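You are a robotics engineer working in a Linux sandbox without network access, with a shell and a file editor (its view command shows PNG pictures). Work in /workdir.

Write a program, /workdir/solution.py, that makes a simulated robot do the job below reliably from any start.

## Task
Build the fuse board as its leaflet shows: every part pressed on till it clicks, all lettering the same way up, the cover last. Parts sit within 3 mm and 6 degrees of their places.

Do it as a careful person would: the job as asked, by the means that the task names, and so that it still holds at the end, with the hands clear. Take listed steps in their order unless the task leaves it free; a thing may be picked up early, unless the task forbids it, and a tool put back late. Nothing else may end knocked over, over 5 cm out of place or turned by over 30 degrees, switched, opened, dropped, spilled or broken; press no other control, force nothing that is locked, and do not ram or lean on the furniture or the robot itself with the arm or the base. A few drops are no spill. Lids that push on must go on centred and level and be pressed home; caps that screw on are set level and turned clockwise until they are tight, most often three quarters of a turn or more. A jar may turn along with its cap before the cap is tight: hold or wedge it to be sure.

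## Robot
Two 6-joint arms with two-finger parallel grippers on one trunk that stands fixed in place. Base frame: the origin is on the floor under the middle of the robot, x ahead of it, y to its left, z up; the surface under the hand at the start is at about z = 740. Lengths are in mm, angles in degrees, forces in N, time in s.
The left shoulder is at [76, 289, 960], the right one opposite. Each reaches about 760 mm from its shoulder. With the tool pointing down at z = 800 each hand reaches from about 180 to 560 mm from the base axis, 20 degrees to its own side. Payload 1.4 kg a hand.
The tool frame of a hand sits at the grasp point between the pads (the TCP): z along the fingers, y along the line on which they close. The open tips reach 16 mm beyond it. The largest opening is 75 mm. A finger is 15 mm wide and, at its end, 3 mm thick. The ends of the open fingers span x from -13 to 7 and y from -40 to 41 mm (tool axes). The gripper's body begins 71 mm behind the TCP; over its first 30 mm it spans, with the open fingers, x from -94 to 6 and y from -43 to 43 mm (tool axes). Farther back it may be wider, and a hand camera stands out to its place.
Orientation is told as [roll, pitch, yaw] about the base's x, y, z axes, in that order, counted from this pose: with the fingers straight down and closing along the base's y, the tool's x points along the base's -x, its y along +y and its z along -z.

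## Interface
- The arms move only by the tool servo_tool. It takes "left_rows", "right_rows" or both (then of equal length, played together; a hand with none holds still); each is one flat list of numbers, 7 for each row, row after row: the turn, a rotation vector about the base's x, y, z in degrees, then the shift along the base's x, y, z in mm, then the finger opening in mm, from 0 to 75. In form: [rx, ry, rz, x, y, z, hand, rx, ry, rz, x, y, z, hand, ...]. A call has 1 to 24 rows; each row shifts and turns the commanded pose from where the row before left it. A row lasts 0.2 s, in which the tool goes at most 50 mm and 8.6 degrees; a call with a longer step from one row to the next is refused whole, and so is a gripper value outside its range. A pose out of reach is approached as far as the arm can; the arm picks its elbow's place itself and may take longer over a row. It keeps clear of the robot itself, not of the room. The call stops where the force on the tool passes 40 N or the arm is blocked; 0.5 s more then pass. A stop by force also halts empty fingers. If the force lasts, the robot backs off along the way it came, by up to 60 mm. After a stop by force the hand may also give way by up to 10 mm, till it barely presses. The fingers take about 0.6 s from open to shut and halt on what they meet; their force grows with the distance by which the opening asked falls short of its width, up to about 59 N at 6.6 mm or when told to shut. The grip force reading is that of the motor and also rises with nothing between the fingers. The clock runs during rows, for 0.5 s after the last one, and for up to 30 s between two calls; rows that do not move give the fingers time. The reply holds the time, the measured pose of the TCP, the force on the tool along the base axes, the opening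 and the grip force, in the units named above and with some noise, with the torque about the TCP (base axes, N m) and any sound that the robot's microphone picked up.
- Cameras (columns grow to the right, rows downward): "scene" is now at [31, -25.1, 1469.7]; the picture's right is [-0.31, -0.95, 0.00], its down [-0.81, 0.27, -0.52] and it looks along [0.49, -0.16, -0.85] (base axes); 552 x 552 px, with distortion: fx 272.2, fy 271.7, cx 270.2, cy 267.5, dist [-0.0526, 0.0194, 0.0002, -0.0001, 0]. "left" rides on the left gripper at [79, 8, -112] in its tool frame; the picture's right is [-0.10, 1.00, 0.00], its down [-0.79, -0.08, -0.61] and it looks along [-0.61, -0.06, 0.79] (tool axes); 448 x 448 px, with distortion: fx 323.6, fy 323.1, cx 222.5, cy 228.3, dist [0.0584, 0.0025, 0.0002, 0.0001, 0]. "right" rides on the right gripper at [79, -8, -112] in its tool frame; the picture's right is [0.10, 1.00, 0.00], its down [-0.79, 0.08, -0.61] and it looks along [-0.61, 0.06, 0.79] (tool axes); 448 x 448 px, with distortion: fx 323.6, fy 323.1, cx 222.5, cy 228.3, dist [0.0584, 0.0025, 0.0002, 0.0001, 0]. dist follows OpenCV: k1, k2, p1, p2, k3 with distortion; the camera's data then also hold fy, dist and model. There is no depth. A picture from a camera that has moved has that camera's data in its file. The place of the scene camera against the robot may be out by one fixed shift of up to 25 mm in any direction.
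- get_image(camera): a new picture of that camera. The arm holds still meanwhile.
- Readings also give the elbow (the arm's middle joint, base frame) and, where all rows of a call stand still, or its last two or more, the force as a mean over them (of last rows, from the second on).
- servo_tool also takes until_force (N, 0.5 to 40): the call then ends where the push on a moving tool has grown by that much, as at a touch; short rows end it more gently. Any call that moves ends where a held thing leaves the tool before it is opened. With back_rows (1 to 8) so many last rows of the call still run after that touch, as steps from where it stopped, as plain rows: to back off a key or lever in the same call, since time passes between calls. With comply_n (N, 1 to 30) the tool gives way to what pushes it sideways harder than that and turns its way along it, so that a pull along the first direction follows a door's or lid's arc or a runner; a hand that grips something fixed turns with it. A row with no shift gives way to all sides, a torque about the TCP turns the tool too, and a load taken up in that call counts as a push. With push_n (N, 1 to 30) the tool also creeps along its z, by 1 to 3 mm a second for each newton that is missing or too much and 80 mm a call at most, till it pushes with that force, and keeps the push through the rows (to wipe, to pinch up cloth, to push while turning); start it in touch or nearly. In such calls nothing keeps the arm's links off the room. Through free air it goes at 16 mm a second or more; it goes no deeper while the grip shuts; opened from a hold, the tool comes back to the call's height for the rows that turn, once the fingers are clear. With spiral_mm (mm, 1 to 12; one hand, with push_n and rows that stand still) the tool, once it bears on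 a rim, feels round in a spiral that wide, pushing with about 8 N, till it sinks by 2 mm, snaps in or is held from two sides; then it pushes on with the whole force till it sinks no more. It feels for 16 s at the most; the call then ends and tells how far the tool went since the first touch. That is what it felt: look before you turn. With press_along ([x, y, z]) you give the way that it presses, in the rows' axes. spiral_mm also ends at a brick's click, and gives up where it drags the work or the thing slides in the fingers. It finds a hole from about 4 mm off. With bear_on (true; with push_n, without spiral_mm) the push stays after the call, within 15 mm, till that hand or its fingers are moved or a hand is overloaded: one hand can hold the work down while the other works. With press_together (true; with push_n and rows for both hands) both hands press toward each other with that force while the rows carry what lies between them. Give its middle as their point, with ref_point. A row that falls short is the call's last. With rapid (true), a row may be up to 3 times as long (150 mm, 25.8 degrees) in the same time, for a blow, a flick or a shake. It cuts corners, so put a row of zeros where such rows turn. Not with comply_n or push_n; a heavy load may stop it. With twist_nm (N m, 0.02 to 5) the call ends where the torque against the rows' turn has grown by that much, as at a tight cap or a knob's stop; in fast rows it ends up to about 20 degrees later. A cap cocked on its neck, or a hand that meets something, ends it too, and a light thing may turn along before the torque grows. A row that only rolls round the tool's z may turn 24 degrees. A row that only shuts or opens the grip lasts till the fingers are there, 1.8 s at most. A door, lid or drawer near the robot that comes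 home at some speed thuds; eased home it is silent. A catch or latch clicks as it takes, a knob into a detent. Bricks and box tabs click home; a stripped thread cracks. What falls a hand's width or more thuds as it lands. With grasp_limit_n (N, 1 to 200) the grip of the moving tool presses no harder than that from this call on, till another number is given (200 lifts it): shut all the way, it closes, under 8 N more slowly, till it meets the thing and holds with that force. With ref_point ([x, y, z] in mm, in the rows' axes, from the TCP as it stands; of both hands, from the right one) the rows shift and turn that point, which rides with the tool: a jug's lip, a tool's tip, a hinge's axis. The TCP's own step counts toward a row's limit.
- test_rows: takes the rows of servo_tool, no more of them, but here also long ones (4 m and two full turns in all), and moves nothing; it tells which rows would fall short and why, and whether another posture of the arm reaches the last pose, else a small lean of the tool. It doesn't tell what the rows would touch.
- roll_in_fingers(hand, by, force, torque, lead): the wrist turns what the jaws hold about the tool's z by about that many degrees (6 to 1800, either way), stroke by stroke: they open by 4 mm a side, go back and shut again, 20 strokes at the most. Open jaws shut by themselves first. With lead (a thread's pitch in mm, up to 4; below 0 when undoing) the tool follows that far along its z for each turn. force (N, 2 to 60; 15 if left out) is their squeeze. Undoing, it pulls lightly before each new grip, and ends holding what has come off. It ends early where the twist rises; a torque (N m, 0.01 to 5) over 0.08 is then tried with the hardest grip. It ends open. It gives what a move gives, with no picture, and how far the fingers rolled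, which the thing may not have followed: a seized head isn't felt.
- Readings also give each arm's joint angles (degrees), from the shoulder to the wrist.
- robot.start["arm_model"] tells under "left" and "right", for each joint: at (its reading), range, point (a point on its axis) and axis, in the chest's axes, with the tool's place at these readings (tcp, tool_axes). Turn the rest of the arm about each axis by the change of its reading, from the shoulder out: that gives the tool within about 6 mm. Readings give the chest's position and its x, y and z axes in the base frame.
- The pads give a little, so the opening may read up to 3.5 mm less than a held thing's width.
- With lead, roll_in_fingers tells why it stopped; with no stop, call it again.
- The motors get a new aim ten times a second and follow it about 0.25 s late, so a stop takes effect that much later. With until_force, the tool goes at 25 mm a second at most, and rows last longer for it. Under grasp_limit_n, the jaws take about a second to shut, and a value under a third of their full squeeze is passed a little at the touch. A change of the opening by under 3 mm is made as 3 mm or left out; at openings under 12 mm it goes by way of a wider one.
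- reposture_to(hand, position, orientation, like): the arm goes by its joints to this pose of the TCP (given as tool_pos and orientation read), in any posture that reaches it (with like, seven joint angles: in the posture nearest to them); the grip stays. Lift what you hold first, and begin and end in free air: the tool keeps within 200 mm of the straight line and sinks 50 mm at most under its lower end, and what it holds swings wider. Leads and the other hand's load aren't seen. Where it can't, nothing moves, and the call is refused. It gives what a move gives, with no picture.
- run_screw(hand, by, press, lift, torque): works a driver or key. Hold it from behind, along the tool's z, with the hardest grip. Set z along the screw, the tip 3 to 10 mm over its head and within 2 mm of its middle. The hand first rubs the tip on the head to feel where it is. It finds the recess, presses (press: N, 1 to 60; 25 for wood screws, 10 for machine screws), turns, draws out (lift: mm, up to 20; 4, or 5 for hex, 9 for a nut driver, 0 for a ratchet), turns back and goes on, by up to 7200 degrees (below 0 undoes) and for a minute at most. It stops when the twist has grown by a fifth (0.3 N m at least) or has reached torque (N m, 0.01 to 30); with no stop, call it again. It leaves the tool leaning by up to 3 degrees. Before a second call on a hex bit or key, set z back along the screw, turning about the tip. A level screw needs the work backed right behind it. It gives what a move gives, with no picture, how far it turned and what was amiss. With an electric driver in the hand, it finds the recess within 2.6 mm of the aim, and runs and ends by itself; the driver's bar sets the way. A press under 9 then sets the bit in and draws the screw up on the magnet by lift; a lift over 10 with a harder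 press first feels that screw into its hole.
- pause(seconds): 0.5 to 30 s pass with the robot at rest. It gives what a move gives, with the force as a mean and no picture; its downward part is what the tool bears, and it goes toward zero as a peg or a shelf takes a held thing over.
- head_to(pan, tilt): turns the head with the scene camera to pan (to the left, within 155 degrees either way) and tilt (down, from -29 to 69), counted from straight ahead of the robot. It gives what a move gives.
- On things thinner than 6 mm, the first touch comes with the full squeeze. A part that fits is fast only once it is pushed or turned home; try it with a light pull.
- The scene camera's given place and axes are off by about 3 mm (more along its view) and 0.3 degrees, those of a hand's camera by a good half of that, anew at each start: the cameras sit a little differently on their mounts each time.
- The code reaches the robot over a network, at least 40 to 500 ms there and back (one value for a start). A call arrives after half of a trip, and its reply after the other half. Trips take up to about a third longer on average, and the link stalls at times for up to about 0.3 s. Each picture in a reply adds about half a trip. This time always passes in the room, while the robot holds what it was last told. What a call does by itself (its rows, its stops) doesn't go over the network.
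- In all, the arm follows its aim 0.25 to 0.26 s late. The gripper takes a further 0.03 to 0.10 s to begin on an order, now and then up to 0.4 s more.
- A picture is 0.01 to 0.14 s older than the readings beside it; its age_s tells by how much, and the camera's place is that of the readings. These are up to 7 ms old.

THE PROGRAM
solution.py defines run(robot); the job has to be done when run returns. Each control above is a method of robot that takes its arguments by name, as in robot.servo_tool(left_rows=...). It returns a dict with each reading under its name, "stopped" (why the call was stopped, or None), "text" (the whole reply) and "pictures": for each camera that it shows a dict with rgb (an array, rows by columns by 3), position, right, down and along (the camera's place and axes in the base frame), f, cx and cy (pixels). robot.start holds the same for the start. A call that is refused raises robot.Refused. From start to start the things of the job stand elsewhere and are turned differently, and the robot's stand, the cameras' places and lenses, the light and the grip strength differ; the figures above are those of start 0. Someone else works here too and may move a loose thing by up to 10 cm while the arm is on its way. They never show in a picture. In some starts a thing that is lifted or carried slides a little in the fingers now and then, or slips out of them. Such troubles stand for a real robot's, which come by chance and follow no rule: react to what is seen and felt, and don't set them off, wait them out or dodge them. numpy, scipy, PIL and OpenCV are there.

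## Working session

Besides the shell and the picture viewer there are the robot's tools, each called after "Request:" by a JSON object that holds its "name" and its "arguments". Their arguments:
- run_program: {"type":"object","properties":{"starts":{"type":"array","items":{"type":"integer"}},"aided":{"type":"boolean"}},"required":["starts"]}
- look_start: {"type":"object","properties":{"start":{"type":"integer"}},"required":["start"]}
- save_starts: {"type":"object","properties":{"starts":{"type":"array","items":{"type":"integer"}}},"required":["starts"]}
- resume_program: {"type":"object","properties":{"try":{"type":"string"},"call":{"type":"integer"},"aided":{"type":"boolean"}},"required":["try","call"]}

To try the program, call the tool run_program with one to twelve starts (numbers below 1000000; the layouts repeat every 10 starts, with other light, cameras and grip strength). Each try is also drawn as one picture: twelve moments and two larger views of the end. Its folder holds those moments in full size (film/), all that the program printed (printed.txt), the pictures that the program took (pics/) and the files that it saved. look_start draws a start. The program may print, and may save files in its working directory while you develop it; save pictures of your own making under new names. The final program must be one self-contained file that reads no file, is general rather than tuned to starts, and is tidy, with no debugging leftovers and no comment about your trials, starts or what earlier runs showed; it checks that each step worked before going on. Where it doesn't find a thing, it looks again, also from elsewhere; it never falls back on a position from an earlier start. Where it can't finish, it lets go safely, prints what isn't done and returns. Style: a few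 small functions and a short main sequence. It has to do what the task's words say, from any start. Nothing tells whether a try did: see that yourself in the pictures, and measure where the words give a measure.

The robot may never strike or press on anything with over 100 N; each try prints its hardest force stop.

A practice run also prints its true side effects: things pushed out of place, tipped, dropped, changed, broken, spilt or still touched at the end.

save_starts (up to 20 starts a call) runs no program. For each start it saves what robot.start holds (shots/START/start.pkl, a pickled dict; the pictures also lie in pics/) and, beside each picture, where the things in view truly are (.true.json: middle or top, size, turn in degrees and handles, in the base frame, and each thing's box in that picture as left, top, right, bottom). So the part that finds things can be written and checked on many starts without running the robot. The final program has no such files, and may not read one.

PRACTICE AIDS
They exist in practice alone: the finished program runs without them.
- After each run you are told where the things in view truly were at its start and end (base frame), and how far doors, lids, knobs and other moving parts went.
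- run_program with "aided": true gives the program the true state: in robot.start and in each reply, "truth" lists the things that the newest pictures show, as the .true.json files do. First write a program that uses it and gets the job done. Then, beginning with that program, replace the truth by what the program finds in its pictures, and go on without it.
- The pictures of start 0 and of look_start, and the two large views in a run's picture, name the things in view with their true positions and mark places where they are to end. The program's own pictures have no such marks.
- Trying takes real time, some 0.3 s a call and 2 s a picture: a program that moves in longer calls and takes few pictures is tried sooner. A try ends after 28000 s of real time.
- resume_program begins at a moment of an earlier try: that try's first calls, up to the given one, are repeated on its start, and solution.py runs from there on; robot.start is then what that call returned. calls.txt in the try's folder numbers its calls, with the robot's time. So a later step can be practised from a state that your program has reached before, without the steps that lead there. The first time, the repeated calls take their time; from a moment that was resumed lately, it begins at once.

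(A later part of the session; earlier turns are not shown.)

```bash
cd /workdir; cat src/c_vision.py src/e_arm.py
```

```text
from b_model import *
# ---------------------------------------------------------------- pictures and fitting a shape to their edges

CONTRAST = np.array([1, 3, 1.5], np.float32)


class View:
    """An undistorted picture as log brightness, greenness and warmth; the hand in it is masked."""

    def __init__(self, picture, tool=None, opening=75):
        self.focal = np.array([picture['f'], picture.get('fy', picture['f'])])
        self.centre, self.size = np.array([picture['cx'], picture['cy']]), np.array(picture['rgb'].shape[1::-1])
        lens = np.vstack([np.column_stack([np.diag(self.focal), self.centre]), (0, 0, 1)])
        source, _ = cv2.initUndistortRectifyMap(lens, np.array(picture.get('dist', np.zeros(5)), float), None, lens,
                                                tuple(self.size), cv2.CV_32FC2)
        rgb = cv2.remap(np.array(picture['rgb']), source, None, cv2.INTER_CUBIC, borderMode=cv2.BORDER_REPLICATE)
        r, g, b = cv2.split(np.log(np.float32(rgb) + 10))
        self.tints = cv2.merge([.3 * r + .5 * g + .2 * b, g - (r + b) / 2, (r - b) / 2])
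        u, _, v = np.linalg.svd(np.column_stack([picture['right'], picture['down'], picture['along']]))
        self.T, self.slopes = pose(picture['position'], u @ v), {}
        free = np.uint8(((source > 3) & (source < self.size - 4)).all(-1))
        if tool is not None:
            free[325:] = 0
            for finger in self.project(tool, finger_points(opening)):
                for sections in zip(finger, finger[1:]):
                    cv2.fillConvexPoly(free, cv2.convexHull(np.int32(np.vstack(sections).round())), 0)
        self.free = cv2.erode(free, np.ones((7, 7), np.uint8)) > 0

    def pixels(self, points):
        return points[..., :2] / np.maximum(points[..., 2:], 1) * self.focal + self.centre

    def project(self, T, points):
        return self.pixels(apply(inv(self.T) @ T, points))

    def rays(self, pixels):
        return unit(np.concatenate([(pixels - self.centre) / self.focal, np.ones(pixels.shape[:-1] + (1,))], -1))

    def spots(self, pixels, height):
        """Where the rays of pixels meet a level."""
        rays = self.rays(pixels) @ self.T[:3, :3].T
        return self.T[:2, 3] + rays[..., :2] * (height - self.T[2, 3]) / rays[..., 2:]

    def at(self, image, pixels):
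        index = np.clip(pixels.round(), 0, self.size - 1).astype(int)
        return image[index[..., 1], index[..., 0]]

    def gradient(self, blur):
        if blur not in self.slopes:
            smooth = np.dstack([cv2.GaussianBlur(self.tints[..., 0], (0, 0), blur),
                                cv2.GaussianBlur(self.tints[..., 1:], (0, 0), max(blur, 1.2))]) * CONTRAST
            self.slopes[blur] = [cv2.Sobel(smooth, -1, *d, scale=max(blur, 1) / 8) * self.free[..., None]
                                 for d in ((1, 0), (0, 1))]
        return self.slopes[blur]


def colour_steps(view, scene, pixels, normals):
    """The change of tint that the shapes should show across pixels, and whether its sign of brightness is sure."""
    rays = view.rays(np.vstack([pixels + .9 * normals, pixels - .9 * normals]))
    depth, colour, facing = np.full(len(rays), 1e4), np.zeros(len(rays), int), np.tile(view.T[2, :3], (len(rays), 1))
    for shape, T in scene:
        hit = shape.cast(T, rays)
        nearer = hit[0] < depth
        depth[nearer], colour[nearer], facing[nearer] = (h[nearer] for h in hit)
    lit = TINTS[colour] - np.outer(1 - np.clip(facing @ view.T[2, :3], 0, 1), (.6, 0, 0))
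    step, gap, turn, outline = (np.subtract(*np.split(a, 2)) for a in (lit * CONTRAST, depth, facing, np.sign(colour)))
    bend = (abs(turn).sum(1) > .5) | (abs(gap) > 4)
    sure = (abs(step[:, 0]) > .4) & (outline == 0)
    step[:, 0] = np.where(sure, step[:, 0], np.where(outline, .4, .3 * bend + abs(step[:, 0])))
    return step, sure


def thinned(index, most):
    return index if len(index) <= most else index[np.linspace(0, len(index) - 1, most).astype(int)]


def ranked(fits):
    return sorted(fits, key=lambda fit: -fit[0])


def bell(steps, width):
    return np.exp(-.5 * (steps / width) ** 2)


class Guess:
    """A pose, and how far it may be off along and about the axes of a frame."""

    def __init__(self, T, frame, doubt):
        self.T, self.frame, self.certainty = T, frame, np.array(doubt, float) ** -2

    def moved(self, change):
        return self.frame @ pose(change[:3], rot(*change[3:])) @ inv(self.frame) @ self.T

    def surprise(self, change):
        return change ** 2 @ self.certainty * .004


class Edges:
    """The points on a shape's edges that a view should show, and the search for them in the picture."""

    def __init__(self, view, shape, T, others=(), most=600):
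        scene = [(s, inv(view.T) @ U) for s, U in [(shape, T), *others]]
        points, ways = apply(scene[0][1], shape.points), shape.ways @ scene[0][1][:3, :3].T
        shown = thinned(np.flatnonzero((points[:, 2] > 30) & view.at(view.free, view.pixels(points))), 5 * most)
        for s, U in scene:
            shown = shown[s.cast(U, unit(points[shown]), .05)[0] > norm(points[shown], axis=1) - .6]
        pixels = view.pixels(points[shown])
        normals = unit(view.pixels(points[shown] + ways[shown]) - pixels)[:, ::-1] * (-1, 1)
        step, sure = colour_steps(view, scene, pixels, normals)
        kept = thinned(np.flatnonzero(norm(step, axis=1) > .15), most)
        self.view, self.points, self.sure = view, shape.points[shown[kept]], sure[kept]
        self.normals, self.step = np.float32(normals[kept]), np.float32(unit(step[kept]))
        # Edges that crowd together, or that run the way of many others, count for less.
        gaps, alike = np.float32(pixels[kept] - pixels[kept, None]), abs(self.normals @ self.normals.T) ** 8
        crowd = (alike * bell(norm(gaps, axis=-1), 5) * bell(np.einsum('ijk,ik->ij', gaps, self.normals), 1.5)).sum(1)
        weight = np.minimum(norm(step[kept], axis=1), .6 + .5 * norm(step[kept, 1:], axis=1)) * 4 / crowd
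        self.vote = weight / np.sqrt(alike @ weight + 5)
        self.vote /= self.vote.sum() + 1

    def place(self, guess, change):
        """The points' pixels under a change of pose, and how fast each part of the change moves them across."""
        pixels, *varied = (self.view.project(guess.moved(change + d), self.points) for d in .01 * np.eye(7, 6, -1))
        return pixels, ((np.array(varied) - pixels) * self.normals).sum(-1) / .01

    def answer(self, pixels, blur):
        """How well, and how strongly, the picture shows each edge at the pixels tried for it."""
        gx, gy = (cv2.remap(g, np.float32(pixels), None, cv2.INTER_LINEAR) for g in self.view.gradient(blur))
        across = gx * self.normals[:, :1, None] + gy * self.normals[:, 1:, None]
        across[~self.sure, :, 0] = abs(across[~self.sure, :, 0])
        strength = np.einsum('ijk,ik->ij', across, self.step)
        return strength / np.sqrt(np.einsum('ijk,ijk->ij', gx, gx) + np.einsum('ijk,ijk->ij', gy, gy) + .0012), strength

    def peaks(self, pixels, reach):
        """Steps across the edges, and the votes of the picture's edges that lie at them."""
        steps = np.arange(-reach, reach + .1, .5)
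        likeness, strength = self.answer(pixels[:, None] + steps[:, None] * self.normals[:, None], .8)
        peak = strength >= cv2.dilate(strength, np.ones((1, 5)))
        return steps, peak * likeness ** 2 * np.sqrt(np.clip(strength / .1, 0, 1.5)) * self.vote[:, None]

    def score(self, T):
        steps, votes = self.peaks(self.view.project(T, self.points), 3)
        return (votes @ bell(steps, .8)).sum()

    def slides(self, guess, span):
        """The likeliest changes of pose, found by sliding the edges over the picture by up to `span` pixels."""
        (pixels, rates), ticks = self.place(guess, np.zeros(6)), np.arange(-span, span + 1, 2.0)
        grid = np.stack(np.meshgrid(ticks, ticks), -1)
        scores = (self.vote @ self.answer(pixels[:, None] + grid.reshape(-1, 2), 2)[0]).reshape(len(ticks), -1)
        tops = scores >= cv2.dilate(scores, np.ones((5, 5)))
        solver = inv(rates @ rates.T + len(pixels) * np.diag(guess.certainty)) @ rates @ self.normals
        return [solver @ slide for slide in grid[tops][np.argsort(-scores[tops])[:3]]]

    def anneal(self, guess, change, reach):
        """The change of pose near the given one that gets the most votes, by a search from coarse to fine."""
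        pixels, rates = self.place(guess, change)
        steps, votes = self.peaks(pixels, 2 * reach)
        rng, tries, rows = np.random.default_rng(0), np.zeros((1, 6)), np.arange(len(votes)) * len(steps)
        for blur in np.geomspace(reach / 2, .6, 8):
            scatter = inv(rates @ rates.T / len(votes) * 4 / blur ** 2 + np.diag(guess.certainty))
            tries = np.vstack([tries, rng.choice(tries, 1200) + rng.multivariate_normal(np.zeros(6), scatter, 1200)])
            soft = votes @ bell(steps - steps[:, None], max(.8, .6 * blur))
            columns = np.clip(2 * (tries @ rates - steps[0]) + .5, 0, len(steps) - 1).astype(int)
            tries = tries[np.argsort(guess.surprise(change + tries) - soft.take(rows + columns).sum(1))[:40]]
        return change + tries[0]

    def refine(self, guess, change):
        """The change of pose after pulling the edges onto the nearest ones in the picture."""
        pixels, rates = self.place(guess, change)
        (steps, votes), more = self.peaks(pixels, 4), np.zeros(6)
        for blur in (1.2, 1, .8, .7, .7, .7):
            pull = 200 * votes * bell(steps - (more @ rates)[:, None], blur)
            more = np.linalg.solve(rates * pull.sum(1) @ rates.T + np.diag(guess.certainty),
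                                   rates @ pull @ steps - guess.certainty * change)
        return change + more


def match(view, shape, guess, span, others=()):
    """The score (about 0.6 if good, under 0.25 if not) and pose of the best fit within `span` pixels of the guess."""
    first, fits = Edges(view, shape, guess.T, others, 250), [(0, guess.T)]
    if len(first.points) >= 12:
        for start in first.slides(guess, span) if span > 10 else [np.zeros(6)]:
            change = first.anneal(guess, start, min(span, 10))
            edges = Edges(view, shape, guess.moved(change), others, 500)
            if len(edges.points) >= 12:
                change = edges.refine(guess, edges.anneal(guess, change, 4))
                fits.append((edges.score(guess.moved(change)) - guess.surprise(change), guess.moved(change)))
    return ranked(fits)[0]
from c_vision import *
from d_plan import *
# ---------------------------------------------------------------- moving an arm

PARK = {'left': pose((240, 450, 1000), rot(0, 0, 30) @ DOWN), 'right': pose((240, -450, 1000), rot(0, 0, -30) @ DOWN)}
STIFFNESS = np.radians([80e3, 83e3, 76e3, 10e3, 10e3, 10e3])
JOINTS = np.arange(6)


class Arm:
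    """An arm with soft joints. Each joint is aimed past its goal by the lag that its friction causes."""

    def __init__(self, robot, side):
        self.robot, self.side, self.opening, self.held = robot, side, 75.0, None
        self.lag = np.array([(-.4, -2, -1.15, -1.07, -1.3, -1.05), (.4, 1.5, .55, 1.07, 1.17, 1.05)])
        self.note(robot.start)
        self.reset()

    def note(self, reply):
        turn = Rotation.from_euler('xyz', reply[self.side + '_orientation'], degrees=True)
        self.T = pose(reply[self.side + '_tool_pos'], turn.as_matrix() @ DOWN)
        self.q, self.width = joints_for(self.side, self.T), reply[self.side + '_width']
        self.reply = reply

    def reset(self):
        """Makes the commanded pose known by sending the arm to where it is."""
        self.aim = self.q
        self.note(self.robot.reposture_to(hand=self.side, position=list(self.reply[self.side + '_tool_pos']),
                                          orientation=list(self.reply[self.side + '_orientation'])))

    def send(self, aims):
        """Runs the command through the given joint angles, and returns what was heard and told."""
        rows, told, aims = [], '', np.clip(aims, LOW + .5, HIGH - .5)
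        for A, B in itertools.pairwise(tool_at(self.side, q) for q in [self.aim, *aims]):
            count = int(max(np.divide(apart(A, B), (48, 8.3)))) + 1
            rows += [[*rotvec(B[:3, :3] @ A[:3, :3].T) / count, *(B - A)[:3, 3] / count, self.opening]] * count
        for first in range(0, len(rows), 24):
            self.note(self.robot.servo_tool(**{self.side + '_rows': np.ravel(rows[first:first + 24]).tolist()}))
            told += self.reply['text']
            if self.reply['stopped']:
                self.aim = self.q
                raise Trouble(f'the {self.side} arm stopped: {self.reply["stopped"]}')
            if 'out of reach' in told:
                self.reset()
                raise Trouble(f'the {self.side} arm fell short')
        self.aim = aims[-1]
        return told

    def follow(self, path, learn=.5):
        """Moves the joints along a path; in free air the lags are learnt from where they end."""
        at, aim, aims, way = self.q, self.aim, [], np.zeros(6)
        for q in path:
            moving = abs(q - at) > .06
            turning = moving & (np.sign(q - at) != way)
            way = np.where(moving, np.sign(q - at), way)
            lag = self.lag[np.int32(way > 0), JOINTS]
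            if not aims:
                aims.append(np.where(turning, at + .8 * lag, aim))
            at, aim = np.where(moving, q, at), np.where(moving, q + lag, aim)
            aims.append(aim)
        told = self.send(aims + [aim])
        self.lag[np.int32(way > 0), JOINTS] += np.clip(at - self.q, -1, 1) * abs(way) * learn
        return told

    def straight(self, T, step):
        count = int(max(np.divide(apart(self.T, T), (step, step / 3)))) + 1
        path = joints_for(self.side, np.array([between(self.T, T, k / count) for k in range(1, count + 1)]))
        if not ((LOW < path) & (path < HIGH)).all():
            raise Trouble(f'the {self.side} arm does not reach there')
        return path

    def line(self, T, step=12, learn=.5):
        return self.follow(self.straight(T, step), learn)

    def settle(self, T, within=.5):
        """Goes to a pose in free air and corrects what is left over."""
        for _ in range(4):
            self.line(T, learn=.9)
            if max(np.divide(apart(self.T, T), (within, .7 * within))) < 1:
                break

    def travel(self, T, ground):
        """Goes to a pose by the lowest way that clears the things on the table."""
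        points = hand_points(self.opening)
        if self.held:
            points = np.vstack([points, apply(self.held[1], self.held[0].shape.rim)])
        self.follow(route(self.side, self.T, T, points, ground))

    def grip(self, opening):
        self.opening = opening
        return self.send([self.aim] * 2)

    def torque_shift(self, force, point):
        """How far to aim the joints past where they are to push with a force at a point."""
        frames = np.array(chain(self.side, self.q)[:6])
        axes = np.einsum('ijk,ik->ij', frames[:, :3, :3], AXES) * SENSE[self.side][:, None]
        return np.cross(axes, point - frames[:, :3, 3]) @ force / STIFFNESS

    def relax(self):
        """Stops pushing, and stays."""
        return self.send([self.q + self.lag.mean(0)])

    def look(self):
        return View(self.robot.get_image(camera=self.side)['pictures'][self.side], self.T, self.width)
```

```bash
cd /workdir; cat src/d_find.py src/d_plan.py
```

```text
from c_vision import *
# ---------------------------------------------------------------- finding things by their colours

MIDDLE = np.array([400, -170])


MARKER = Shape(box(25, 25, 25, "white"), 30)


class Paint:
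    """For each colour, how much more each pixel of a view looks like it than like the bare table."""

    def __init__(self, view):
        tints = cv2.GaussianBlur(view.tints, (0, 0), .6)
        light, green, warm = cv2.split(tints)
        plain = tints[view.free & (light > 3.8) & (abs(green - .1) < .04) & (abs(warm) < .2)]
        if len(plain) < 1000:
            raise Trouble('the table is not in view')
        tints -= np.float32([np.percentile(plain[:, 0], 75), *np.median(plain[:, 1:], 0)])
        maps = []
        for tint in np.float32(TINTS):
            darker, hue = tint[0] - tints[..., 0], tint[1:]
            share = np.clip(tints[..., 1:] @ hue / (hue @ hue + 1e-6), .55, 1.3)
            off = (tints[..., 1:] - share[..., None] * hue) / (np.float32((.025, .06)) + .1 * norm(hue))
            maps.append(bell(norm(off, axis=-1), 1) * bell(np.maximum(darker / 1.1, -darker / .35), 1))
        self.view, self.table = view, maps[0] > .25
        self.maps = (np.array(maps) - maps[0]) * view.free
        self.maps[0] = (np.minimum(3 * maps[0], 1.5) - .5) * view.free
        self.taken, self.shaded = np.zeros(self.table.shape, np.uint8), tints[..., 0] < -.9
        self.lit = np.uint8((maps[0] > .6) & (tints[..., 0] > -.4))

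    def top(self):
        """The pixels within the table's outline."""
        lit = np.argwhere(cv2.morphologyEx(self.lit, cv2.MORPH_OPEN, np.ones((5, 5))))[:, ::-1]
        spots = self.view.spots(lit, TABLE)
        near = norm(spots - MIDDLE, axis=1) < 700
        near &= spots[:, 0] > np.percentile(spots[near, 0], 2) - 10
        return cv2.fillConvexPoly(np.zeros_like(self.lit), cv2.convexHull(np.int32(lit[near])), 1)

    def claim(self, shape, T):
        """Takes the pixels of a thing that is known out of the search."""
        for corners in self.view.project(T, shape.corners):
            cv2.fillConvexPoly(self.taken, cv2.convexHull(np.int32(corners.round())), 1)
        self.maps[:, self.taken > 0] = 0

    def slide(self, shape, T, span, fine, evenness=.4):
        """The best score and pose of a shape that is shifted over the table by up to `span`."""
        view = self.view
        outline = view.project(T, shape.rim)
        low, high = outline.min(0), outline.max(0)
        pitch = max(1, np.sqrt(np.prod(high - low)) / fine)
        ring = 1 + fine // 14
        grid = np.stack(np.meshgrid(*(np.arange(a - ring * pitch, b + ring * pitch, pitch) for a, b in zip(low, high))), -1)
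        depth, colour, _ = shape.cast(inv(view.T) @ T, view.rays(grid.reshape(-1, 2)))
        inside = np.isfinite(depth)
        around = cv2.dilate(np.uint8(inside).reshape(grid.shape[:2]), np.ones((2 * ring + 1,) * 2)).ravel() > inside
        colour, used = colour * inside, inside | around
        weight = np.where(inside, (np.bincount(colour)[colour] + 8.0) ** -evenness, 0)
        weight = (.7 * weight / (weight.sum() + 1e-9) + .3 * around / (around.sum() + 1))[used]
        middle, ticks = apply(T, shape.mid), np.linspace(-span, span, 2 * int(np.ceil(span * fine / shape.size)) + 1)
        shifts = np.stack(np.meshgrid(ticks, ticks, [0]), -1).reshape(-1, 3)
        slides = view.project(pose(middle), shifts) - view.project(pose(), middle)
        places = np.int32(grid.reshape(-1, 2)[used].round())[:, None] + np.int32(slides.round())
        columns, rows = (np.clip(places[..., k], 0, view.size[k] - 1) for k in (0, 1))
        scores = weight @ self.maps.take((colour[used, None] * view.size[1] + rows) * view.size[0] + columns)
        return scores.max(), pose(shifts[scores.argmax()]) @ T

    def search(self, kind, spot, span):
        """Scores and poses of a kind near a spot: for each face it may rest on and each yaw that does well."""
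        found, spots = [], np.tile(spot, (len(kind.yaws), 1))
        for rest in kind.rests:
            tries = [self.slide(kind.shape, T, span, 14) for T in kind.shape.resting(rest, spots, kind.yaws)]
            scores = np.array([score for score, _ in tries])
            tops = np.flatnonzero((scores >= np.roll(scores, 1)) & (scores >= np.roll(scores, -1)))
            found += [tries[k] for k in tops[np.argsort(-scores[tops])[:2]]]
        return found

    def polish(self, shape, T):
        middle = apply(T, shape.mid)
        turned = (nudged(T, np.r_[0, 0, 0, 0, 0, turn], middle) for turn in (-8, -4, 0, 4, 8))
        return ranked(self.slide(shape, U, shape.size / 12, 30) for U in turned)[0]


def find(paint, kind):
    """The score and pose of a big thing in the head camera's picture."""
    spots = spread(np.array([170, -640]), np.array([850, 330]), 150)
    found = [fit for spot in spots for fit in paint.search(kind, spot, 80)]
    found = [paint.polish(kind.shape, T) for _, T in ranked(found)[:6]]
    return paint.polish(kind.shape, ranked(found)[0][1])


def blobs(paint):
    """Spots on the table where the head camera's picture shows something small, the likeliest first."""
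    loose = np.float32(~paint.table & (paint.taken == 0)) * paint.top()
    likely = cv2.GaussianBlur(paint.maps[1:].max(0) * loose, (0, 0), 3) - cv2.GaussianBlur(loose, (0, 0), 16)
    rows, columns = np.nonzero((likely >= cv2.dilate(likely, np.ones((9, 9)))) & (likely > .12))
    spots = paint.view.spots(np.column_stack([columns, rows]), TABLE + 25)
    outside = np.maximum(norm(spots - MIDDLE, axis=1) - 480, spots[:, 1] - 200).clip(0)
    return [spot for _, spot in ranked(zip(likely[rows, columns] - outside / 200, spots)) if norm(spot - MIDDLE) < 600]


def identify(view, kinds, spot, span, known=()):
    """The score, pose and kind of the thing that a hand's camera shows near a spot, other than the known ones."""
    paint, fits = Paint(view), [(0, None, None)]
    found = [(*paint.polish(kind.shape, T), kind) for kind in kinds for _, T in ranked(paint.search(kind, spot, span))[:3]]
    found = [fit for fit in found if all(norm(Thing(fit[2], fit[1]).spot - other.spot) > 22 for other in known)]
    for rough, T, kind in found:
        if rough > ranked(found)[0][0] - .2:
            edges, T = match(view, kind.shape, Guess(T, pose(apply(T, kind.shape.mid)), (10, 10, 7, 2.5, 2.5, 4)), 8)
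            fallen = kind in BREAKERS and T[2, 2] < .5
            fits.append(((edges + paint.slide(kind.shape, T, 0, 80, .85)[0]) / 2 - .08 * fallen, T, kind))
    return ranked(fits)[0]
from b_model import *
# ---------------------------------------------------------------- planning

CELL, MAP_START, MAP_SIZE = 4.0, np.array([-200.0, -1000.0]), (300, 500)
OFF, BARE, CLUTTER = range(3)
SIDES = ('right', 'left')
LOOK_FROM = 75
MOVE_COST = 6
OUTWARD = np.array([0, 12, -20, 8, 0, 0])


def cells(points):
    index = np.clip((points[..., :2] - MAP_START) / CELL + .5, 0, np.array(MAP_SIZE) - 1).astype(int)
    return index[..., 0], index[..., 1]


def disc(radius):
    return cv2.getStructuringElement(cv2.MORPH_ELLIPSE, (2 * int(radius / CELL) + 1,) * 2)


class Ground:
    """How high the things on the table stand, and how much bare table there is around each spot."""

    def __init__(self, things=(), floor=np.full(MAP_SIZE, OFF)):
        tops = np.float32(floor == CLUTTER) * 70
        for corners in sorted((c for t in things for c in apply(t.T, t.shape.corners)), key=lambda c: c[:, 2].max()):
            outline = cv2.convexHull(np.int32(np.column_stack(cells(corners)[::-1])))
            cv2.fillConvexPoly(tops, outline, float(corners[:, 2].max() - TABLE + 6))
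        self.room = cv2.distanceTransform(np.uint8((floor == BARE) & (tops == 0)), cv2.DIST_L2, 5) * CELL
        self.tops = {margin: cv2.dilate(tops, disc(margin)) + TABLE for margin in (0, 4, 16)}

    def clearance(self, points, margin):
        return (points[..., 2] - self.tops[margin][cells(points)]).min(-1)


def lifted(side, T, height):
    """Tool poses on the way straight up from T, leaning outward as far as the reach calls for."""
    across = np.cross(unit((T[:3, 3] - SHOULDER[side]) * (1, 1, 0)), (0, 0, 1))
    shares = np.linspace(0, 1, int(height / 25) + 2)
    ways = np.array([[nudged(T, k * np.r_[0, 0, height, lean * across], T[:3, 3]) for k in shares] for lean in range(0, 60, 6)])
    return ways[np.minimum(leeway(side, ways).min(1), min(3, leeway(side, T) - 1)).argmax()]


def route(side, start, goal, points, ground):
    """Joint angles that lead up, across and down, with the given points of the tool clear of the ground."""
    floors = [apply(T, points)[:, 2].min() for T in (start, goal)]
    least = min(2, leeway(side, start) - 1, leeway(side, goal) - 1)
    for level, bow in itertools.product(np.arange(min(floors), TABLE + 300, 15), (0, 1)):
        up, down = (joints_for(side, lifted(side, T, max(0, level - floor))) for T, floor in zip((start, goal), floors))
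        if np.isfinite(up).all() and np.isfinite(down).all():
            shares = np.linspace(0, 1, 3 * int(max(abs(down[-1] - up[-1]) / (4, 4, 4, 7, 7, 8))) + 4)[:, None]
            across = up[-1] + shares * (down[-1] - up[-1]) + bow * np.sin(np.pi * shares) * OUTWARD
            tools = np.array([tool_at(side, q) for q in across])
            if ground.clearance(apply(tools, points), 16).min() > 12 and leeway(side, tools).min() > least:
                return np.vstack([up[1:], across[::3], down[::-1]])
    raise Trouble(f'the {side} arm finds no clear way')


def viewpoints(point, distance, ground):
    """Arms and tool poses from which a hand's camera sees a point, the handiest first."""
    turns = np.array(list(itertools.product(range(0, 360, 15), range(-40, 41, 10), range(-40, 41, 10))))
    tools = np.tile(pose(point), (len(turns), 1, 1))
    tools[:, :3, :3] = Rotation.from_euler('ZYX', turns, degrees=True).as_matrix() @ DOWN
    tools = tools @ pose((15, 0, -distance))
    steep = unit(apply(tools, np.array([(79, 0, -112)]))[:, 0] - point)[:, 2]
    clear = ground.clearance(apply(tools, hand_points(75)), 16) > 20
    free = np.array([leeway(side, tools) for side in SIDES])
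    far = np.array([[norm(point - SHOULDER[side])] for side in SIDES])
    costs = np.where(clear & (free > 4), 15 * (1 - steep) + np.maximum(0, 1 - free / 35) ** 2 * 3 + far / 150, np.inf)
    order = np.argsort(costs, None)[:np.isfinite(costs).sum()]
    return [(SIDES[k // len(tools)], tools[k % len(tools)]) for k in order]


def grasp_costs(kind, poses, ground):
    """How awkward each grasp is, by pose, arm and grasp; inf where it can't be done."""
    grasps = np.array([g.T for g in kind.grasps])
    points = np.array([g.points for g in kind.grasps])
    lean = np.degrees(np.arccos(np.clip(-poses[:, 2, :3] @ grasps[:, :3, 2].T, -1, 1)))
    costs = np.full((len(poses), 2, len(grasps)), np.inf)
    p, g = np.nonzero(lean < 61)
    tools = poses[p] @ grasps[g]
    for arm, side in enumerate(SIDES):
        free = np.minimum(leeway(side, tools), leeway(side, backed(tools, LOOK_FROM)) + 1)
        costs[p, arm, g] = np.where(free > 4, (lean[p, g] / 35) ** 2 + np.maximum(0, 1 - free / 20) ** 2 * 5, np.inf)
    p, g = np.nonzero(np.isfinite(costs).any(1))
    for part in np.array_split(np.arange(len(p)), len(p) // 4000 + 1):
        hand = apply(poses[p[part]], points[g[part]])
        hand[:, -len(BODY):, 2] -= 8
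        way = (poses[p[part], :3, :3] @ grasps[g[part], :3, 2:3]).transpose(0, 2, 1)
        hand = np.concatenate([hand - k * way for k in (0, 35, LOOK_FROM)], 1)
        cost = np.select([ground.clearance(hand, margin) > 0 for margin in (16, 4, 0)], (0, 3, 9), np.inf)
        costs[p[part], :, g[part]] += cost[:, None]
    return costs + [g.cost for g in kind.grasps]


def places(kind, ground, rests, count=1500):
    """Random free places to put a thing down, and a cost for how cramped each is."""
    rng = np.random.default_rng(0)
    poses = np.vstack([kind.shape.resting(rest, rng.uniform((220, -560), (560, 200), (20 * count, 2)),
                                          rng.uniform(0, 360, 20 * count)) for rest in rests])
    poses = rng.permutation(poses[ground.room[cells(poses[:, :3, :3] @ kind.shape.mid + poses[:, :3, 3])] > 20])
    room = ground.room[cells(apply(poses, kind.shape.rim))].min(1)
    return poses[room > 14][:count], np.maximum(0, (40 - room[room > 14][:count]) / 15) ** 2


def fit_cost(kind, grasp, seat):
    """How well a grasp suits pressing the part on: upright, clear of its neighbour, the camera over the board."""
    inward = grasp.T[:2, 0] @ seat[:2] < 0
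    if abs(grasp.angle) > 23 or grasp.axis != 'y' and kind not in BARS or grasp.axis == 'z':
        return np.inf
    if kind in BREAKERS and (grasp.points[grasp.points[:, 2] < 72, 0] < -11).any():
        return np.inf
    return (grasp.angle / 12) ** 2 + (grasp.axis == 'x') + (not inward)


Move = namedtuple('Move', 'cost thing side grasp goal final')


def plan(thing, ground, goals, goal_costs):
    """The first move of the cheapest way to one of the goals, by way of places on the table if need be."""
    kind, poses, ends = thing.kind, goals, goal_costs
    start = grasp_costs(kind, thing.T[None], ground)[0]
    if (start + ends).min() > MOVE_COST + start.min() + ends.min():
        spots, cramped = places(kind, ground, kind.rests)
        cramped = cramped + norm(spots[:, :2, 3] - thing.spot, axis=1) / 400 + MOVE_COST
        poses, stops = np.vstack([goals, spots]), grasp_costs(kind, spots, ground)
        for _ in range(3):
            onward = (stops + ends.min(0)).min((1, 2)) + cramped
            ends = np.concatenate([goal_costs, stops + onward[:, None, None]])
    end, arm, grasp = np.unravel_index((start + ends).argmin(), ends.shape)
    return Move((start + ends).min(), thing, SIDES[arm], kind.grasps[grasp], poses[end], end < len(goals))


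def plan_fit(thing, ground, board, seat):
    kind = thing.kind
    goals = np.array([board.T @ pose(seat, rot(0, 0, turn)) for turn in ((0, 180) if kind is COVER else (0,))])
    return plan(thing, ground, goals, grasp_costs(kind, goals, Ground()) + [fit_cost(kind, g, np.array(seat)) for g in kind.grasps])


def plan_aside(thing, ground):
    """A move that takes a thing out of another's way."""
    goals, cramped = places(thing.kind, ground, thing.kind.rests[:1])
    costs = cramped + abs(norm(goals[:, :2, 3] - thing.spot, axis=1) - 150) / 30
    return plan(thing, ground, goals, grasp_costs(thing.kind, goals, ground) + costs[:, None, None])._replace(final=False)


def unhandy(poses):
    """How badly the back lies for the right arm, which does best with the rail across its reach."""
    out = poses[..., :2, 3] - SHOULDER['right'][:2]
    askew = np.degrees(np.arcsin(np.clip((unit(out) * poses[..., :2, 0]).sum(-1), -1, 1)))
    return ((norm(out, axis=-1) - 410) / 35) ** 2 + (askew / 11) ** 2


def plan_back(board, ground):
    """A move that brings the back to a handier place, or None if it lies well enough."""
    goals, cramped = places(BACK, ground, BACK.rests, 5000)
    turn = np.degrees(np.arccos(np.clip(goals[:, :2, 0] @ board.T[:2, 0], -1, 1)))
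    costs = unhandy(goals) + cramped + norm(goals[:, :2, 3] - board.spot, axis=1) / 50 + turn / 90
    costs = grasp_costs(BACK, goals, ground) + grasp_costs(BACK, board.T[None], ground) + costs[:, None, None]
    if not costs.size or costs.min() + 3 > unhandy(board.T):
        return None
    goal, arm, grasp = np.unravel_index(costs.argmin(), costs.shape)
    return Move(costs.min(), board, SIDES[arm], BACK.grasps[grasp], goals[goal], False)
```

```bash
cd /workdir; cat src/f_bench.py src/g_task.py src/h_fit.py src/i_main.py; cat build.py dev/hooks.py dev/truth.py dev/nocover.py dev/rec.py; ls dev
```

```text
from d_find import *
from e_arm import *
# ---------------------------------------------------------------- keeping track of the table

SPOTS = MAP_START + CELL * np.stack(np.indices(MAP_SIZE), -1)


class Bench:
    """The robot, and what it knows of the things on the table."""

    def __init__(self, robot):
        self.robot, self.arms = robot, {side: Arm(robot, side) for side in SIDES}
        self.back, self.steps, self.things = BACK, list(STEPS), []
        self.floor, self.shift, self.sightings, self.pan = np.full(MAP_SIZE, OFF), np.zeros(3), [], -15

    @property
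    def board(self):
        return next(t for t in self.things if t.kind is self.back)

    def missing(self):
        return Counter([LEAFLET, self.back, *(kind for kind, _ in self.steps)]) - Counter(t.kind for t in self.things)

    def ground(self, *without):
        return Ground([t for t in self.things if t not in without], self.floor)

    def park(self, *sides):
        for arm in (self.arms[side] for side in sides):
            if apart(arm.T, PARK[arm.side])[0] > 40:
                arm.travel(PARK[arm.side], self.ground())

    def arm(self, side):
        """An arm to work with; the other one is taken out of its way."""
        self.park(*set(SIDES) - {side})
        return self.arms[side]

    def overview(self):
        self.park(*SIDES)
        self.robot.head_to(pan=self.pan, tilt=55)
        view = View(self.robot.get_image(camera='scene')['pictures']['scene'])
        view.T[:3, 3] += self.shift
        return Paint(view)

    def track(self, paint):
        """Follows the known things in a picture from the head, and returns those that it does not show."""
        lost = []
        for thing in self.things:
            score, T = paint.slide(thing.shape, thing.T, 20, 30)
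            if score > .4:
                thing.T = T
                paint.claim(thing.shape, T)
            else:
                lost.append(thing)
        return lost

    def chart(self, paint):
        """Maps the table's top, and the clutter on it that no known thing explains."""
        top = paint.top()
        odd = top * ~paint.table * ~paint.shaded * (1 - cv2.dilate(paint.taken, np.ones((7, 7))))
        kinds = top + cv2.morphologyEx(odd, cv2.MORPH_OPEN, np.ones((4, 4)))
        self.floor = paint.view.at(kinds, paint.view.project(pose((0, 0, TABLE)), np.pad(SPOTS, ((0, 0), (0, 0), (0, 1)))))

    def calibrate(self, paint, thing):
        """Shifts the head camera so that it sees things where the hands' cameras do."""
        eye = paint.view.T[:3, 3]
        eye -= self.shift
        score, T = paint.slide(thing.shape, thing.T, 40, 30)
        if score > .5:
            ray = unit(apply(T, thing.shape.mid) - eye)
            self.sightings.append((np.eye(3) - np.outer(ray, ray), thing.middle - eye))
            self.shift = np.linalg.solve(sum(across for across, _ in self.sightings) + .2 * np.eye(3),
                                         sum(across @ way for across, way in self.sightings))
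        eye += self.shift

    def inspect(self, spot, kinds, distance):
        """What a hand's camera makes out at a spot, from a second side if need be; None if nothing."""
        ground = self.ground()
        views = viewpoints(np.r_[spot, TABLE + 25], distance, ground)
        for side, tool in views[:1] + [v for v in views if apart(v[1], views[0][1])[1] > 60][:1]:
            arm = self.arm(side)
            arm.travel(tool, ground)
            score, T, kind = identify(arm.look(), kinds, spot, 35, [t for t in self.things if t.kind in SMALL])
            if score > .42:
                return Thing(kind, kind.shape.settled(T))

    def search(self, paint, lost):
        """Finds what is missing: the head's picture tells where to look, a hand's camera what lies there."""
        for kind in [kind for kind in self.missing() if kind not in SMALL]:
            score, T = find(paint, kind)
            if score < .45:
                raise Trouble(f'the {kind.name} is not in view')
            self.things.append(Thing(kind, T))
            if kind is not LEAFLET:
                self.chart(paint)
                self.calibrate(paint, self.inspect(self.things[-1].spot, [kind], 170) or self.things[-1])
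                self.things[-1].T = T = paint.slide(kind.shape, T, 30, 30)[1]
            paint.claim(kind.shape, T)
        self.chart(paint)
        for _ in range(sum(self.missing().values()) + 4):
            spots = blobs(paint) or [lost.pop().spot for _ in lost[:1]]
            if not self.missing() or not spots:
                break
            thing = self.inspect(spots[0], SMALL, 110)
            if thing:
                self.calibrate(paint, thing)
                self.things.append(thing)
                paint.claim(thing.shape, paint.slide(thing.shape, thing.T, 20, 30)[1])
            if not thing or norm(thing.spot - spots[0]) > 35:
                paint.claim(MARKER, pose((*spots[0], TABLE + 25)))

    def survey(self):
        """Brings the knowledge of the table up to date."""
        paint = self.overview()
        lost = self.track(paint)
        self.things = [t for t in self.things if t not in lost]
        if self.missing():
            self.search(paint, [t for t in lost if t.kind in SMALL])
            paint = self.overview()
            self.track(paint)
        self.chart(paint)
from f_bench import *
# ---------------------------------------------------------------- picking up and putting down

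HALF_TURN = pose(R=rot(0, 0, 180))
UP = np.array([0, 0, 1.0])


def plumbed(T, resting, way):
    """A seen pose, shifted so that a way toward it that is read off the picture is not thrown by the hand's tilt."""
    return pose(np.cross(np.cross(T[:3, :3] @ resting[2, :3], UP), way)) @ T


def locate(arm, thing, T, doubt, span):
    """The pose of a thing as the hand's camera shows it, given a guess and how far that may be off (mm, degrees)."""
    others = [(arm.held[0].shape, arm.T @ arm.held[1])] if arm.held else []
    score, T = match(arm.look(), thing.shape, Guess(T, pose(arm.T[:3, 3]), np.repeat(doubt, 3)), span, others)
    if score < .25:
        raise Trouble(f'the {thing.kind.name} is not where it should be')
    return T


def recognise(bench, arm, thing):
    """The pose of the thing before the hand; what is known of it is put right if it is not as expected."""
    others = [t for t in bench.things if t is not thing]
    score, T, kind = identify(arm.look(), SMALL if thing.kind in SMALL else [thing.kind], thing.spot, 25, others)
    if score > .4:
        if kind in (*BARS, COVER) and apart(T, thing.T)[1] > 90:
            T = T @ HALF_TURN
        if kind is thing.kind and max(np.divide(apart(T, thing.T), (30, 14))) < 1:
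            return T
        others.append(Thing(kind, kind.shape.settled(T)))
    bench.things = others
    raise Trouble(f'the {thing.kind.name} is not as expected')


def gauge(arm, doubt=(4, 1, 4, .7, 4, .7), span=16):
    """Measures how the thing sits between the fingers."""
    thing, T = arm.held
    score, T = match(arm.look(), thing.shape, Guess(arm.T @ T, arm.T, doubt), span)
    if score > .25:
        arm.held = thing, inv(arm.T) @ T


def pick(bench, thing, side, grasp):
    arm = bench.arm(side)
    arm.opening = grasp.opening
    arm.travel(backed(thing.T @ grasp.T, LOOK_FROM), bench.ground())
    T = recognise(bench, arm, thing)
    T = plumbed(T, thing.T, (T @ grasp.T - arm.T)[:3, 3])
    arm.settle(backed(T @ grasp.T, 28), 2)
    T = locate(arm, thing, T, (4, 1.5), 10)
    T = plumbed(T, thing.T, (T @ grasp.T - arm.T)[:3, 3])
    arm.line(T @ grasp.T, 7, learn=0)
    miss = inv(arm.T) @ T @ grasp.T
    arm.grip(0)
    if abs(arm.width - grasp.width + 1) > 3.5:
        raise Trouble(f'the grip on the {thing.kind.name} failed')
    bench.things.remove(thing)
    arm.held = thing, pose(miss[:3, 3] * (1, 0, 1), rot(0, rotvec(miss[:3, :3])[1], 0)) @ inv(grasp.T)
    arm.follow(joints_for(side, lifted(side, arm.T, 30)))
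    gauge(arm)
    return arm


def let_go(arm, opening):
    arm.relax()
    arm.grip(min(75, opening))
    arm.held = None
    arm.line(backed(arm.T, 35), learn=0)


def put_down(bench, arm, goal):
    thing, held = arm.held
    tool = goal @ inv(held)
    arm.travel(raised(tool, 25), bench.ground())
    for depth in range(4, 45, 8):
        arm.line(raised(tool, -depth), 7, learn=0)
        if arm.T[2, 3] > tool[2, 3] - depth + 5:
            break
    thing.T = thing.shape.settled(arm.T @ held)
    bench.things.append(thing)
    let_go(arm, arm.width + 14)
from g_task import *
# ---------------------------------------------------------------- fitting a part


class Fit:
    """The way of a held part into its seat on the board."""

    def __init__(self, bench, arm, goal):
        self.arm, self.board, self.kind = arm, bench.board, arm.held[0].kind
        self.seat, self.T = inv(self.board.T) @ goal, self.board.T

    def tool(self, x=0, y=0, z=0, lean=0):
        """The tool's pose with the part shifted from its seat, and leaning about the rail."""
        shift = self.T[:3, :2] @ (x, y) + z * UP
        return pose(shift) @ self.T @ pose(self.seat[:3, 3], rot(lean, 0, 0) @ self.seat[:3, :3]) @ inv(self.arm.held[1])

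    def look(self, doubt=(3, 1), span=8):
        """Finds the board anew; returns the part's shift and turn from its seat in the board's axes."""
        T = locate(self.arm, self.board, self.T, doubt, span)
        part = inv(T) @ self.arm.T @ self.arm.held[1]
        off = np.r_[(part - self.seat)[:3, 3], rotvec(part[:3, :3] @ self.seat[:3, :3].T)]
        self.T = plumbed(T, np.eye(4), -T[:3, :3] @ off[:3])
        return off

    def hover(self, x, y, z, lean, within):
        for _ in range(3):
            self.arm.settle(self.tool(x, y, z, lean), within)
            off = self.look() - (x, y, z, lean, 0, 0)
            if abs(off / (1, 1, 3, 1.5, 1.2, 1)).max() < 1.4 * within:
                break

    def joints(self, tool, force):
        """Joint angles that hold a pose and push with a force, given in the board's axes."""
        point = (self.T @ self.seat)[:3, 3]
        return joints_for(self.arm.side, tool) + self.arm.torque_shift(self.board.T[:3, :3] @ force, point)

    def press(self):
        """Pushes harder and harder; tells whether the part clicked."""
        tool = self.arm.T
        for force in range(8, 36, 3):
            if 'snap' in self.arm.follow([self.joints(tool, (0, 0, -force))], 0):
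                return True
        return False


def insert(bench, arm, goal):
    fit, ground = Fit(bench, arm, goal), bench.ground()
    rim = apply(goal, arm.held[0].shape.rim)
    height = max(25, 8 - ground.clearance(rim, 16))
    aside = 0 if fit.kind in BARS else 8
    arm.travel(fit.tool(aside, 0, height), ground)
    fit.look((10, 3), 40)
    for attempt in range(4):
        if fit.kind in BARS:
            fit.hover(0, 0, 9, 0, .5)
            arm.line(fit.tool(0, 0, -4), 4, 0)
        else:
            arm.line(fit.tool(aside, 0, max(height, 24)))
            arm.line(fit.tool(aside, -2, 24, 3))
            fit.look()
            fit.hover(1, -2, 10, 3, .5)
            arm.follow([*arm.straight(fit.tool(.5, -2, 3, 3), 3), fit.joints(fit.tool(0, 0, 2, 3), (0, 1.5, -1)),
                        fit.joints(fit.tool(0, 0, 2, 2), (0, 3, -2)), fit.joints(fit.tool(), (0, 0, -3))], 0)
        off = fit.look()
        if off[2] < 3.5 and fit.press():
            return True
        arm.relax()
        height = 24
        arm.line(raised(arm.T, 15), 5, 0)
    return False
from h_fit import *
# ---------------------------------------------------------------- the job


def next_move(bench, kind, seat):
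    """The best move toward fitting a part of this kind; if none can be taken, one that makes room."""
    parts = [t for t in bench.things if t.kind is kind]
    moves = [plan_fit(t, bench.ground(t), bench.board, seat) for t in parts]
    if not any(np.isfinite(m.cost) for m in moves):
        beside = [t for t in bench.things if t.kind in SMALL and any(0 < norm(t.spot - p.spot) < 150 for p in parts)]
        moves = [plan_aside(t, bench.ground(t)) for t in beside
                 if any(np.isfinite(plan_fit(p, bench.ground(p, t), bench.board, seat).cost) for p in parts)]
    moves = [m for m in moves if np.isfinite(m.cost)]
    if not moves:
        raise Trouble(f'no way is found to take the {kind.name}')
    return min(moves, key=lambda m: m.cost)


def work(bench):
    """Looks at the table and makes one move."""
    bench.survey()
    kind, seat = bench.steps[0]
    if bench.missing()[kind] or bench.missing()[bench.back]:
        raise Trouble('not found: ' + ', '.join(k.name for k in bench.missing()))
    move = bench.back is BACK and plan_back(bench.board, bench.ground(bench.board)) or next_move(bench, kind, seat)
    arm = pick(bench, move.thing, move.side, move.grasp)
    if not move.final:
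        return put_down(bench, arm, move.goal)
    if not insert(bench, arm, move.goal):
        raise Trouble(f'the {kind.name} does not click')
    board = bench.board
    bench.back = Kind('board', board.shape.boxes + shifted(kind.shape.boxes, seat), 3)
    bench.things = [Thing(bench.back, board.T) if t is board else t for t in bench.things]
    bench.steps.pop(0)
    let_go(arm, arm.width + (7 if kind in BARS else 12))


def recover(bench):
    """Puts what is still held back where it came from, and frees the hands."""
    for arm in bench.arms.values():
        if arm.held and arm.width > 2:
            put_down(bench, arm, arm.held[0].T)
        elif arm.opening == 0:
            let_go(arm, arm.width + 14)


def run(robot):
    bench, troubles = Bench(robot), 0
    while bench.steps and troubles < 8:
        try:
            recover(bench)
            work(bench)
        except Trouble as trouble:
            print(trouble)
            troubles += 1
"""build.py [tail files...]: joins src/*.py (and dev tails) into solution.py"""
import glob,re,sys
parts=[]
for f in sorted(glob.glob('/workdir/src/?_*.py')):
    s=re.sub(r'^from [a-z]_\w+ import \*\n','',open(f).read(),flags=re.M)
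    parts.append(s.strip('\n'))
for f in sys.argv[1:]: parts.append(re.sub(r'^from [a-z]_\w+ import \*\n','',open(f).read(),flags=re.M).strip('\n'))
open('/workdir/solution.py','w').write('\n\n\n'.join(parts)+'\n')
compile(open('/workdir/solution.py').read(),'solution.py','exec')
print('built',sum(p.count('\n')+3 for p in parts),'lines')
import pickle,time,traceback
LOG=open('log.txt','w');REC=[];STATE=dict(calls=0,truth=[],t=0,pic=0,nth=-1)
def log(*a): print('%3d %4.0f'%(STATE['calls'],STATE['t']),*a,file=LOG,flush=True)
class Spy:
    def __init__(s,robot): s.r=robot;s.start=robot.start;s.Refused=robot.Refused
    def __getattr__(s,name):
        f=getattr(s.r,name)
        def call(**k):
            r=f(**k);STATE['calls']+=1;STATE['t']=r.get('time',STATE['t'])
            if name=='get_image': STATE['truth']=r.get('truth',[]);STATE['nth']+=1;STATE['pic']=(STATE['calls']+1,k['camera'],STATE['nth'])
            heard=[l[:300] for l in r['text'].split('\n') if l.strip() and not l.startswith(('time:','left_','right_','chest','head pan','truth','left joints allow','right joints allow'))] if name!='get_image' else []
            if heard or r.get('stopped'): log('   !!',name,heard,r.get('stopped'))
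            return r
        return call
def kname(shape):
    for k in (BACK,COVER,LEAFLET,*SMALL):
        if k.shape is shape: return k.name
    return 'board%d'%len(shape.boxes)
def truth_near(p,r=45):
    return ['%s %s y%d t%d z%s'%(o['name'][:11],o['centre'][:2],o['yaw'],o['tilt'],o['foot_top_z'][0]) for o in STATE['truth'] if norm(np.array(o['centre'][:2])-p[:2])<r]
def truth_board():
    B=[o for o in STATE['truth'] if o['name']=='fuse board back']
    if not B: return ''
    B=B[0];R=rot(0,0,B['yaw']);out=['back %s y%d t%d'%(B['centre'][:2],B['yaw'],B['tilt'])]
    for o in STATE['truth']:
        d=(np.array(o['centre'])-B['centre'])@R
        if o is not B and abs(d[0])<115 and abs(d[1])<85: out.append('%s(%.1f,%.1f,%.0f y%d t%d)'%(o['name'][:5],d[0],d[1],o['foot_top_z'][0]-740,(o['yaw']-B['yaw']+180)%360-180,o['tilt']))
    return ' '.join(out)
def wrap(owner,name,before=None,after=None):
    f=owner[name] if isinstance(owner,dict) else getattr(owner,name)
    def g(*a,**k):
        if before: before(*a,**k)
        r=f(*a,**k)
        if after: after(r,*a,**k)
        return r
    if isinstance(owner,dict): owner[name]=g
    else: setattr(owner,name,g)
G=globals()
def a_look(r,arm): r.tool,r.width,r.pic=arm.T,arm.width,STATE['pic']
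wrap(Arm,'look',after=a_look)
QUIET=[0]
def a_match(r,view,shape,guess,span,others=()):
    if QUIET[0]: return
    d=inv(guess.frame)@r[1]@inv(guess.T)@guess.frame
    log('    match',kname(shape),'%.2f'%r[0],six(d),'pic',view.pic[0])
    REC.append(dict(pic=view.pic,nth=view.pic[2],tool=view.tool,width=view.width,shape=kname(shape),guess=guess.T,frame=guess.frame,doubt=guess.certainty**-.5,span=span,T=r[1],score=r[0],others=[(kname(s),T) for s,T in others],truth=STATE['truth']))
wrap(G,'match',after=a_match)
def b_id(*a,**k): QUIET[0]=1
def a_id(r,view,kinds,spot,span,known=()):
    QUIET[0]=0
    if r[2] is None: return log('    identify nothing',spot,truth_near(spot))
    t=Thing(r[2],r[1]);log('    identify',r[2].name,'%.2f'%r[0],t.middle,'off',t.spot-spot,'yaw %d up %.2f'%(yaw_of(r[1]),r[1][2,2]),truth_near(t.spot,30),'pic',view.pic[0])
    REC.append(dict(pic=view.pic,nth=view.pic[2],tool=view.tool,width=view.width,shape=kname(r[2].shape),T=r[1],score=r[0],others=[],truth=STATE['truth']))
wrap(G,'identify',b_id,a_id)
def a_track(r,bench,paint):
    log('  track lost',[t.kind.name for t in r],'shift',bench.shift,truth_board())
wrap(Bench,'track',after=a_track)
wrap(G,'pick',lambda b,t,s,g:log('PICK',t.kind.name,t.spot,s,g.axis,g.angle,'lean %.0f'%np.degrees(np.arccos(-(t.T@g.T)[2,2]))),lambda r,b,t,s,g:log('  held w %.1f'%r.width,six(r.held[1]@g.T)))
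wrap(G,'put_down',lambda b,a,g:log('PUT',g[:3,3],'yaw %d'%yaw_of(g)))
wrap(G,'let_go',lambda a,o:log('  let_go',a.T[:3,3],a.reply[a.side+'_ft_force']))
wrap(G,'insert',lambda b,a,g:log('INSERT',a.held[0].kind.name,'q',joints_for(a.side,g@inv(a.held[1]))),lambda r,*a:log('  ->',r))
wrap(Fit,'look',after=lambda r,f,*a:log('   off',r,truth_board().split(' ',1)[-1][-150:] if VERBOSE else ''))
def a_follow(r,arm,path,learn=.5):
    if VERBOSE: log('      follow %d'%len(path),learn,'err',six(arm.T@inv(pose(arm.T[:3,3])))[:0],(arm.T-tool_at(arm.side,path[-1]))[:3,3],np.array2string(arm.q-path[-1],precision=2),'F',arm.reply[arm.side+'_ft_force'])
wrap(Arm,'follow',after=a_follow)
VERBOSE=1
def print(*a,_p=print,**k):
    if 'file' not in k: _p('%3d %4.0f TROUBLE'%(STATE['calls'],STATE['t']),*a,file=LOG,flush=True)
    _p(*a,**k)
_run=run
def run(robot):
    t0=time.process_time()
    try: _run(Spy(robot))
    except Exception:
        log(traceback.format_exc());print(traceback.format_exc()[-400:])
    finally:
        pickle.dump(REC,open('rec.pkl','wb'));print('calls',STATE['calls'],'t',STATE['t'],'cpu %.0f'%(time.process_time()-t0))
from b_model import *
KIND={'fuse board back':BACK,'fuse board cover':COVER,'blue neutral bar':NEUTRAL,'green earth bar':EARTH,'main isolator':MAIN,'fault current breaker':FAULT,'yellow lever breaker':B25,'blue lever breaker':B20,'black lever breaker':B16,'green lever breaker':B6,'fuse board leaflet':LEAFLET}
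np.set_printoptions(precision=1,suppress=True,linewidth=170)
def true_pose(k,o):
    rest=np.eye(3);yaw=o['yaw']
    if o['tilt']>60:
        if k in(NEUTRAL,EARTH):rest=rot(90,0,0)
        else:rest=rot(0,-90,0);yaw+=180
    return k.shape.resting(rest,np.array([o['centre'][:2]]),[yaw])[0]
def true_things(truth):
    return [Thing(KIND[o['name']],true_pose(KIND[o['name']],o)) for o in truth if o['name'] in KIND]
def yaw_of(T): return np.degrees(np.arctan2(T[1,0],T[0,0]))
def six(T): return np.r_[T[:3,3],rotvec(T[:3,:3])]
_work=work
def work(bench):
    if len(bench.steps)<=STOP_AT: bench.steps.clear();bench.overview();log(truth_board());return
    _work(bench)
STOP_AT=7
from show import *
from d_find import *
from PIL import Image
def load(run):
    d=glob.glob(f'/workdir/runs/{run}*')[0];R=pickle.load(open(d+'/rec.pkl','rb'))
    for r in R:r['dir']=d
    return R
def board_shape(n):
    boxes=BACK.shape.boxes
    for kind,seat in STEPS:
        if len(boxes)>=n:break
        boxes=boxes+shifted(kind.shape.boxes,seat)
    return Shape(boxes,3)
_S={}
def shape_of(name):
    if name not in _S: _S[name]=board_shape(int(name[5:])) if name.startswith('board') else [k for k in (BACK,COVER,LEAFLET,*SMALL) if k.name==name][0].shape
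    return _S[name]
def view(r):
    calls=[int(l.split()[0]) for l in open(r['dir']+'/calls.txt') if 'get_image' in l]
    files=sorted([f[:-5] for f in glob.glob(r['dir']+'/pics/*.json') if '/000_' not in f and 'true' not in f],key=lambda f:int(f.split('/')[-1].split('_')[0]))
    f=files[r['nth']] if 'nth' in r else files[calls.index(r['pic'][0]-1)];p=json.load(open(f+'.json'));p['rgb']=np.array(Image.open(f+'.png').convert('RGB'))
    return View(p,r['tool'],r['width'])
def at(R,n): return [r for r in R if r['pic'][0]==n]
def shown(r,k=3,crop=480,T=None,plain=False):
    v=view(r);items=[(shape_of(r['shape']),r['T'] if T is None else T)]+[(shape_of(s),U,(0,255,255)) for s,U in r['others']]
    if plain:
        c=v.project(items[-1][1],items[-1][0].mid);return draw(v,[],k,crop,at=c,text='%d'%r['pic'][0])
    return draw(v,items,k,crop,'%d %s %.2f'%(r['pic'][0],r['shape'],r['score']),mask=True,at=v.project(items[-1][1],items[-1][0].mid))
if __name__=='__main__':
    R=load(sys.argv[1]);k=float(sys.argv[2]);ims=[]
    for a in sys.argv[3:]:
        r=at(R,abs(int(a)))[-1];ims.append(shown(r,k,plain=a[0]=='-'))
    sheet(ims,3)
back.pkl
bar.pkl
calib.py
cback.py
cback2.py
cbar.py
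fits.pkl
gather.py
hooks.py
nocover.py
obs.pkl
obs2.pkl
obs3.pkl
rec.py
selfc.py
selfc2.py
selfc3.py
shifts.pkl
show.py
t1.py
t2.py
tann.py
tback.py
tid.py
truth.py
tscene.py
```

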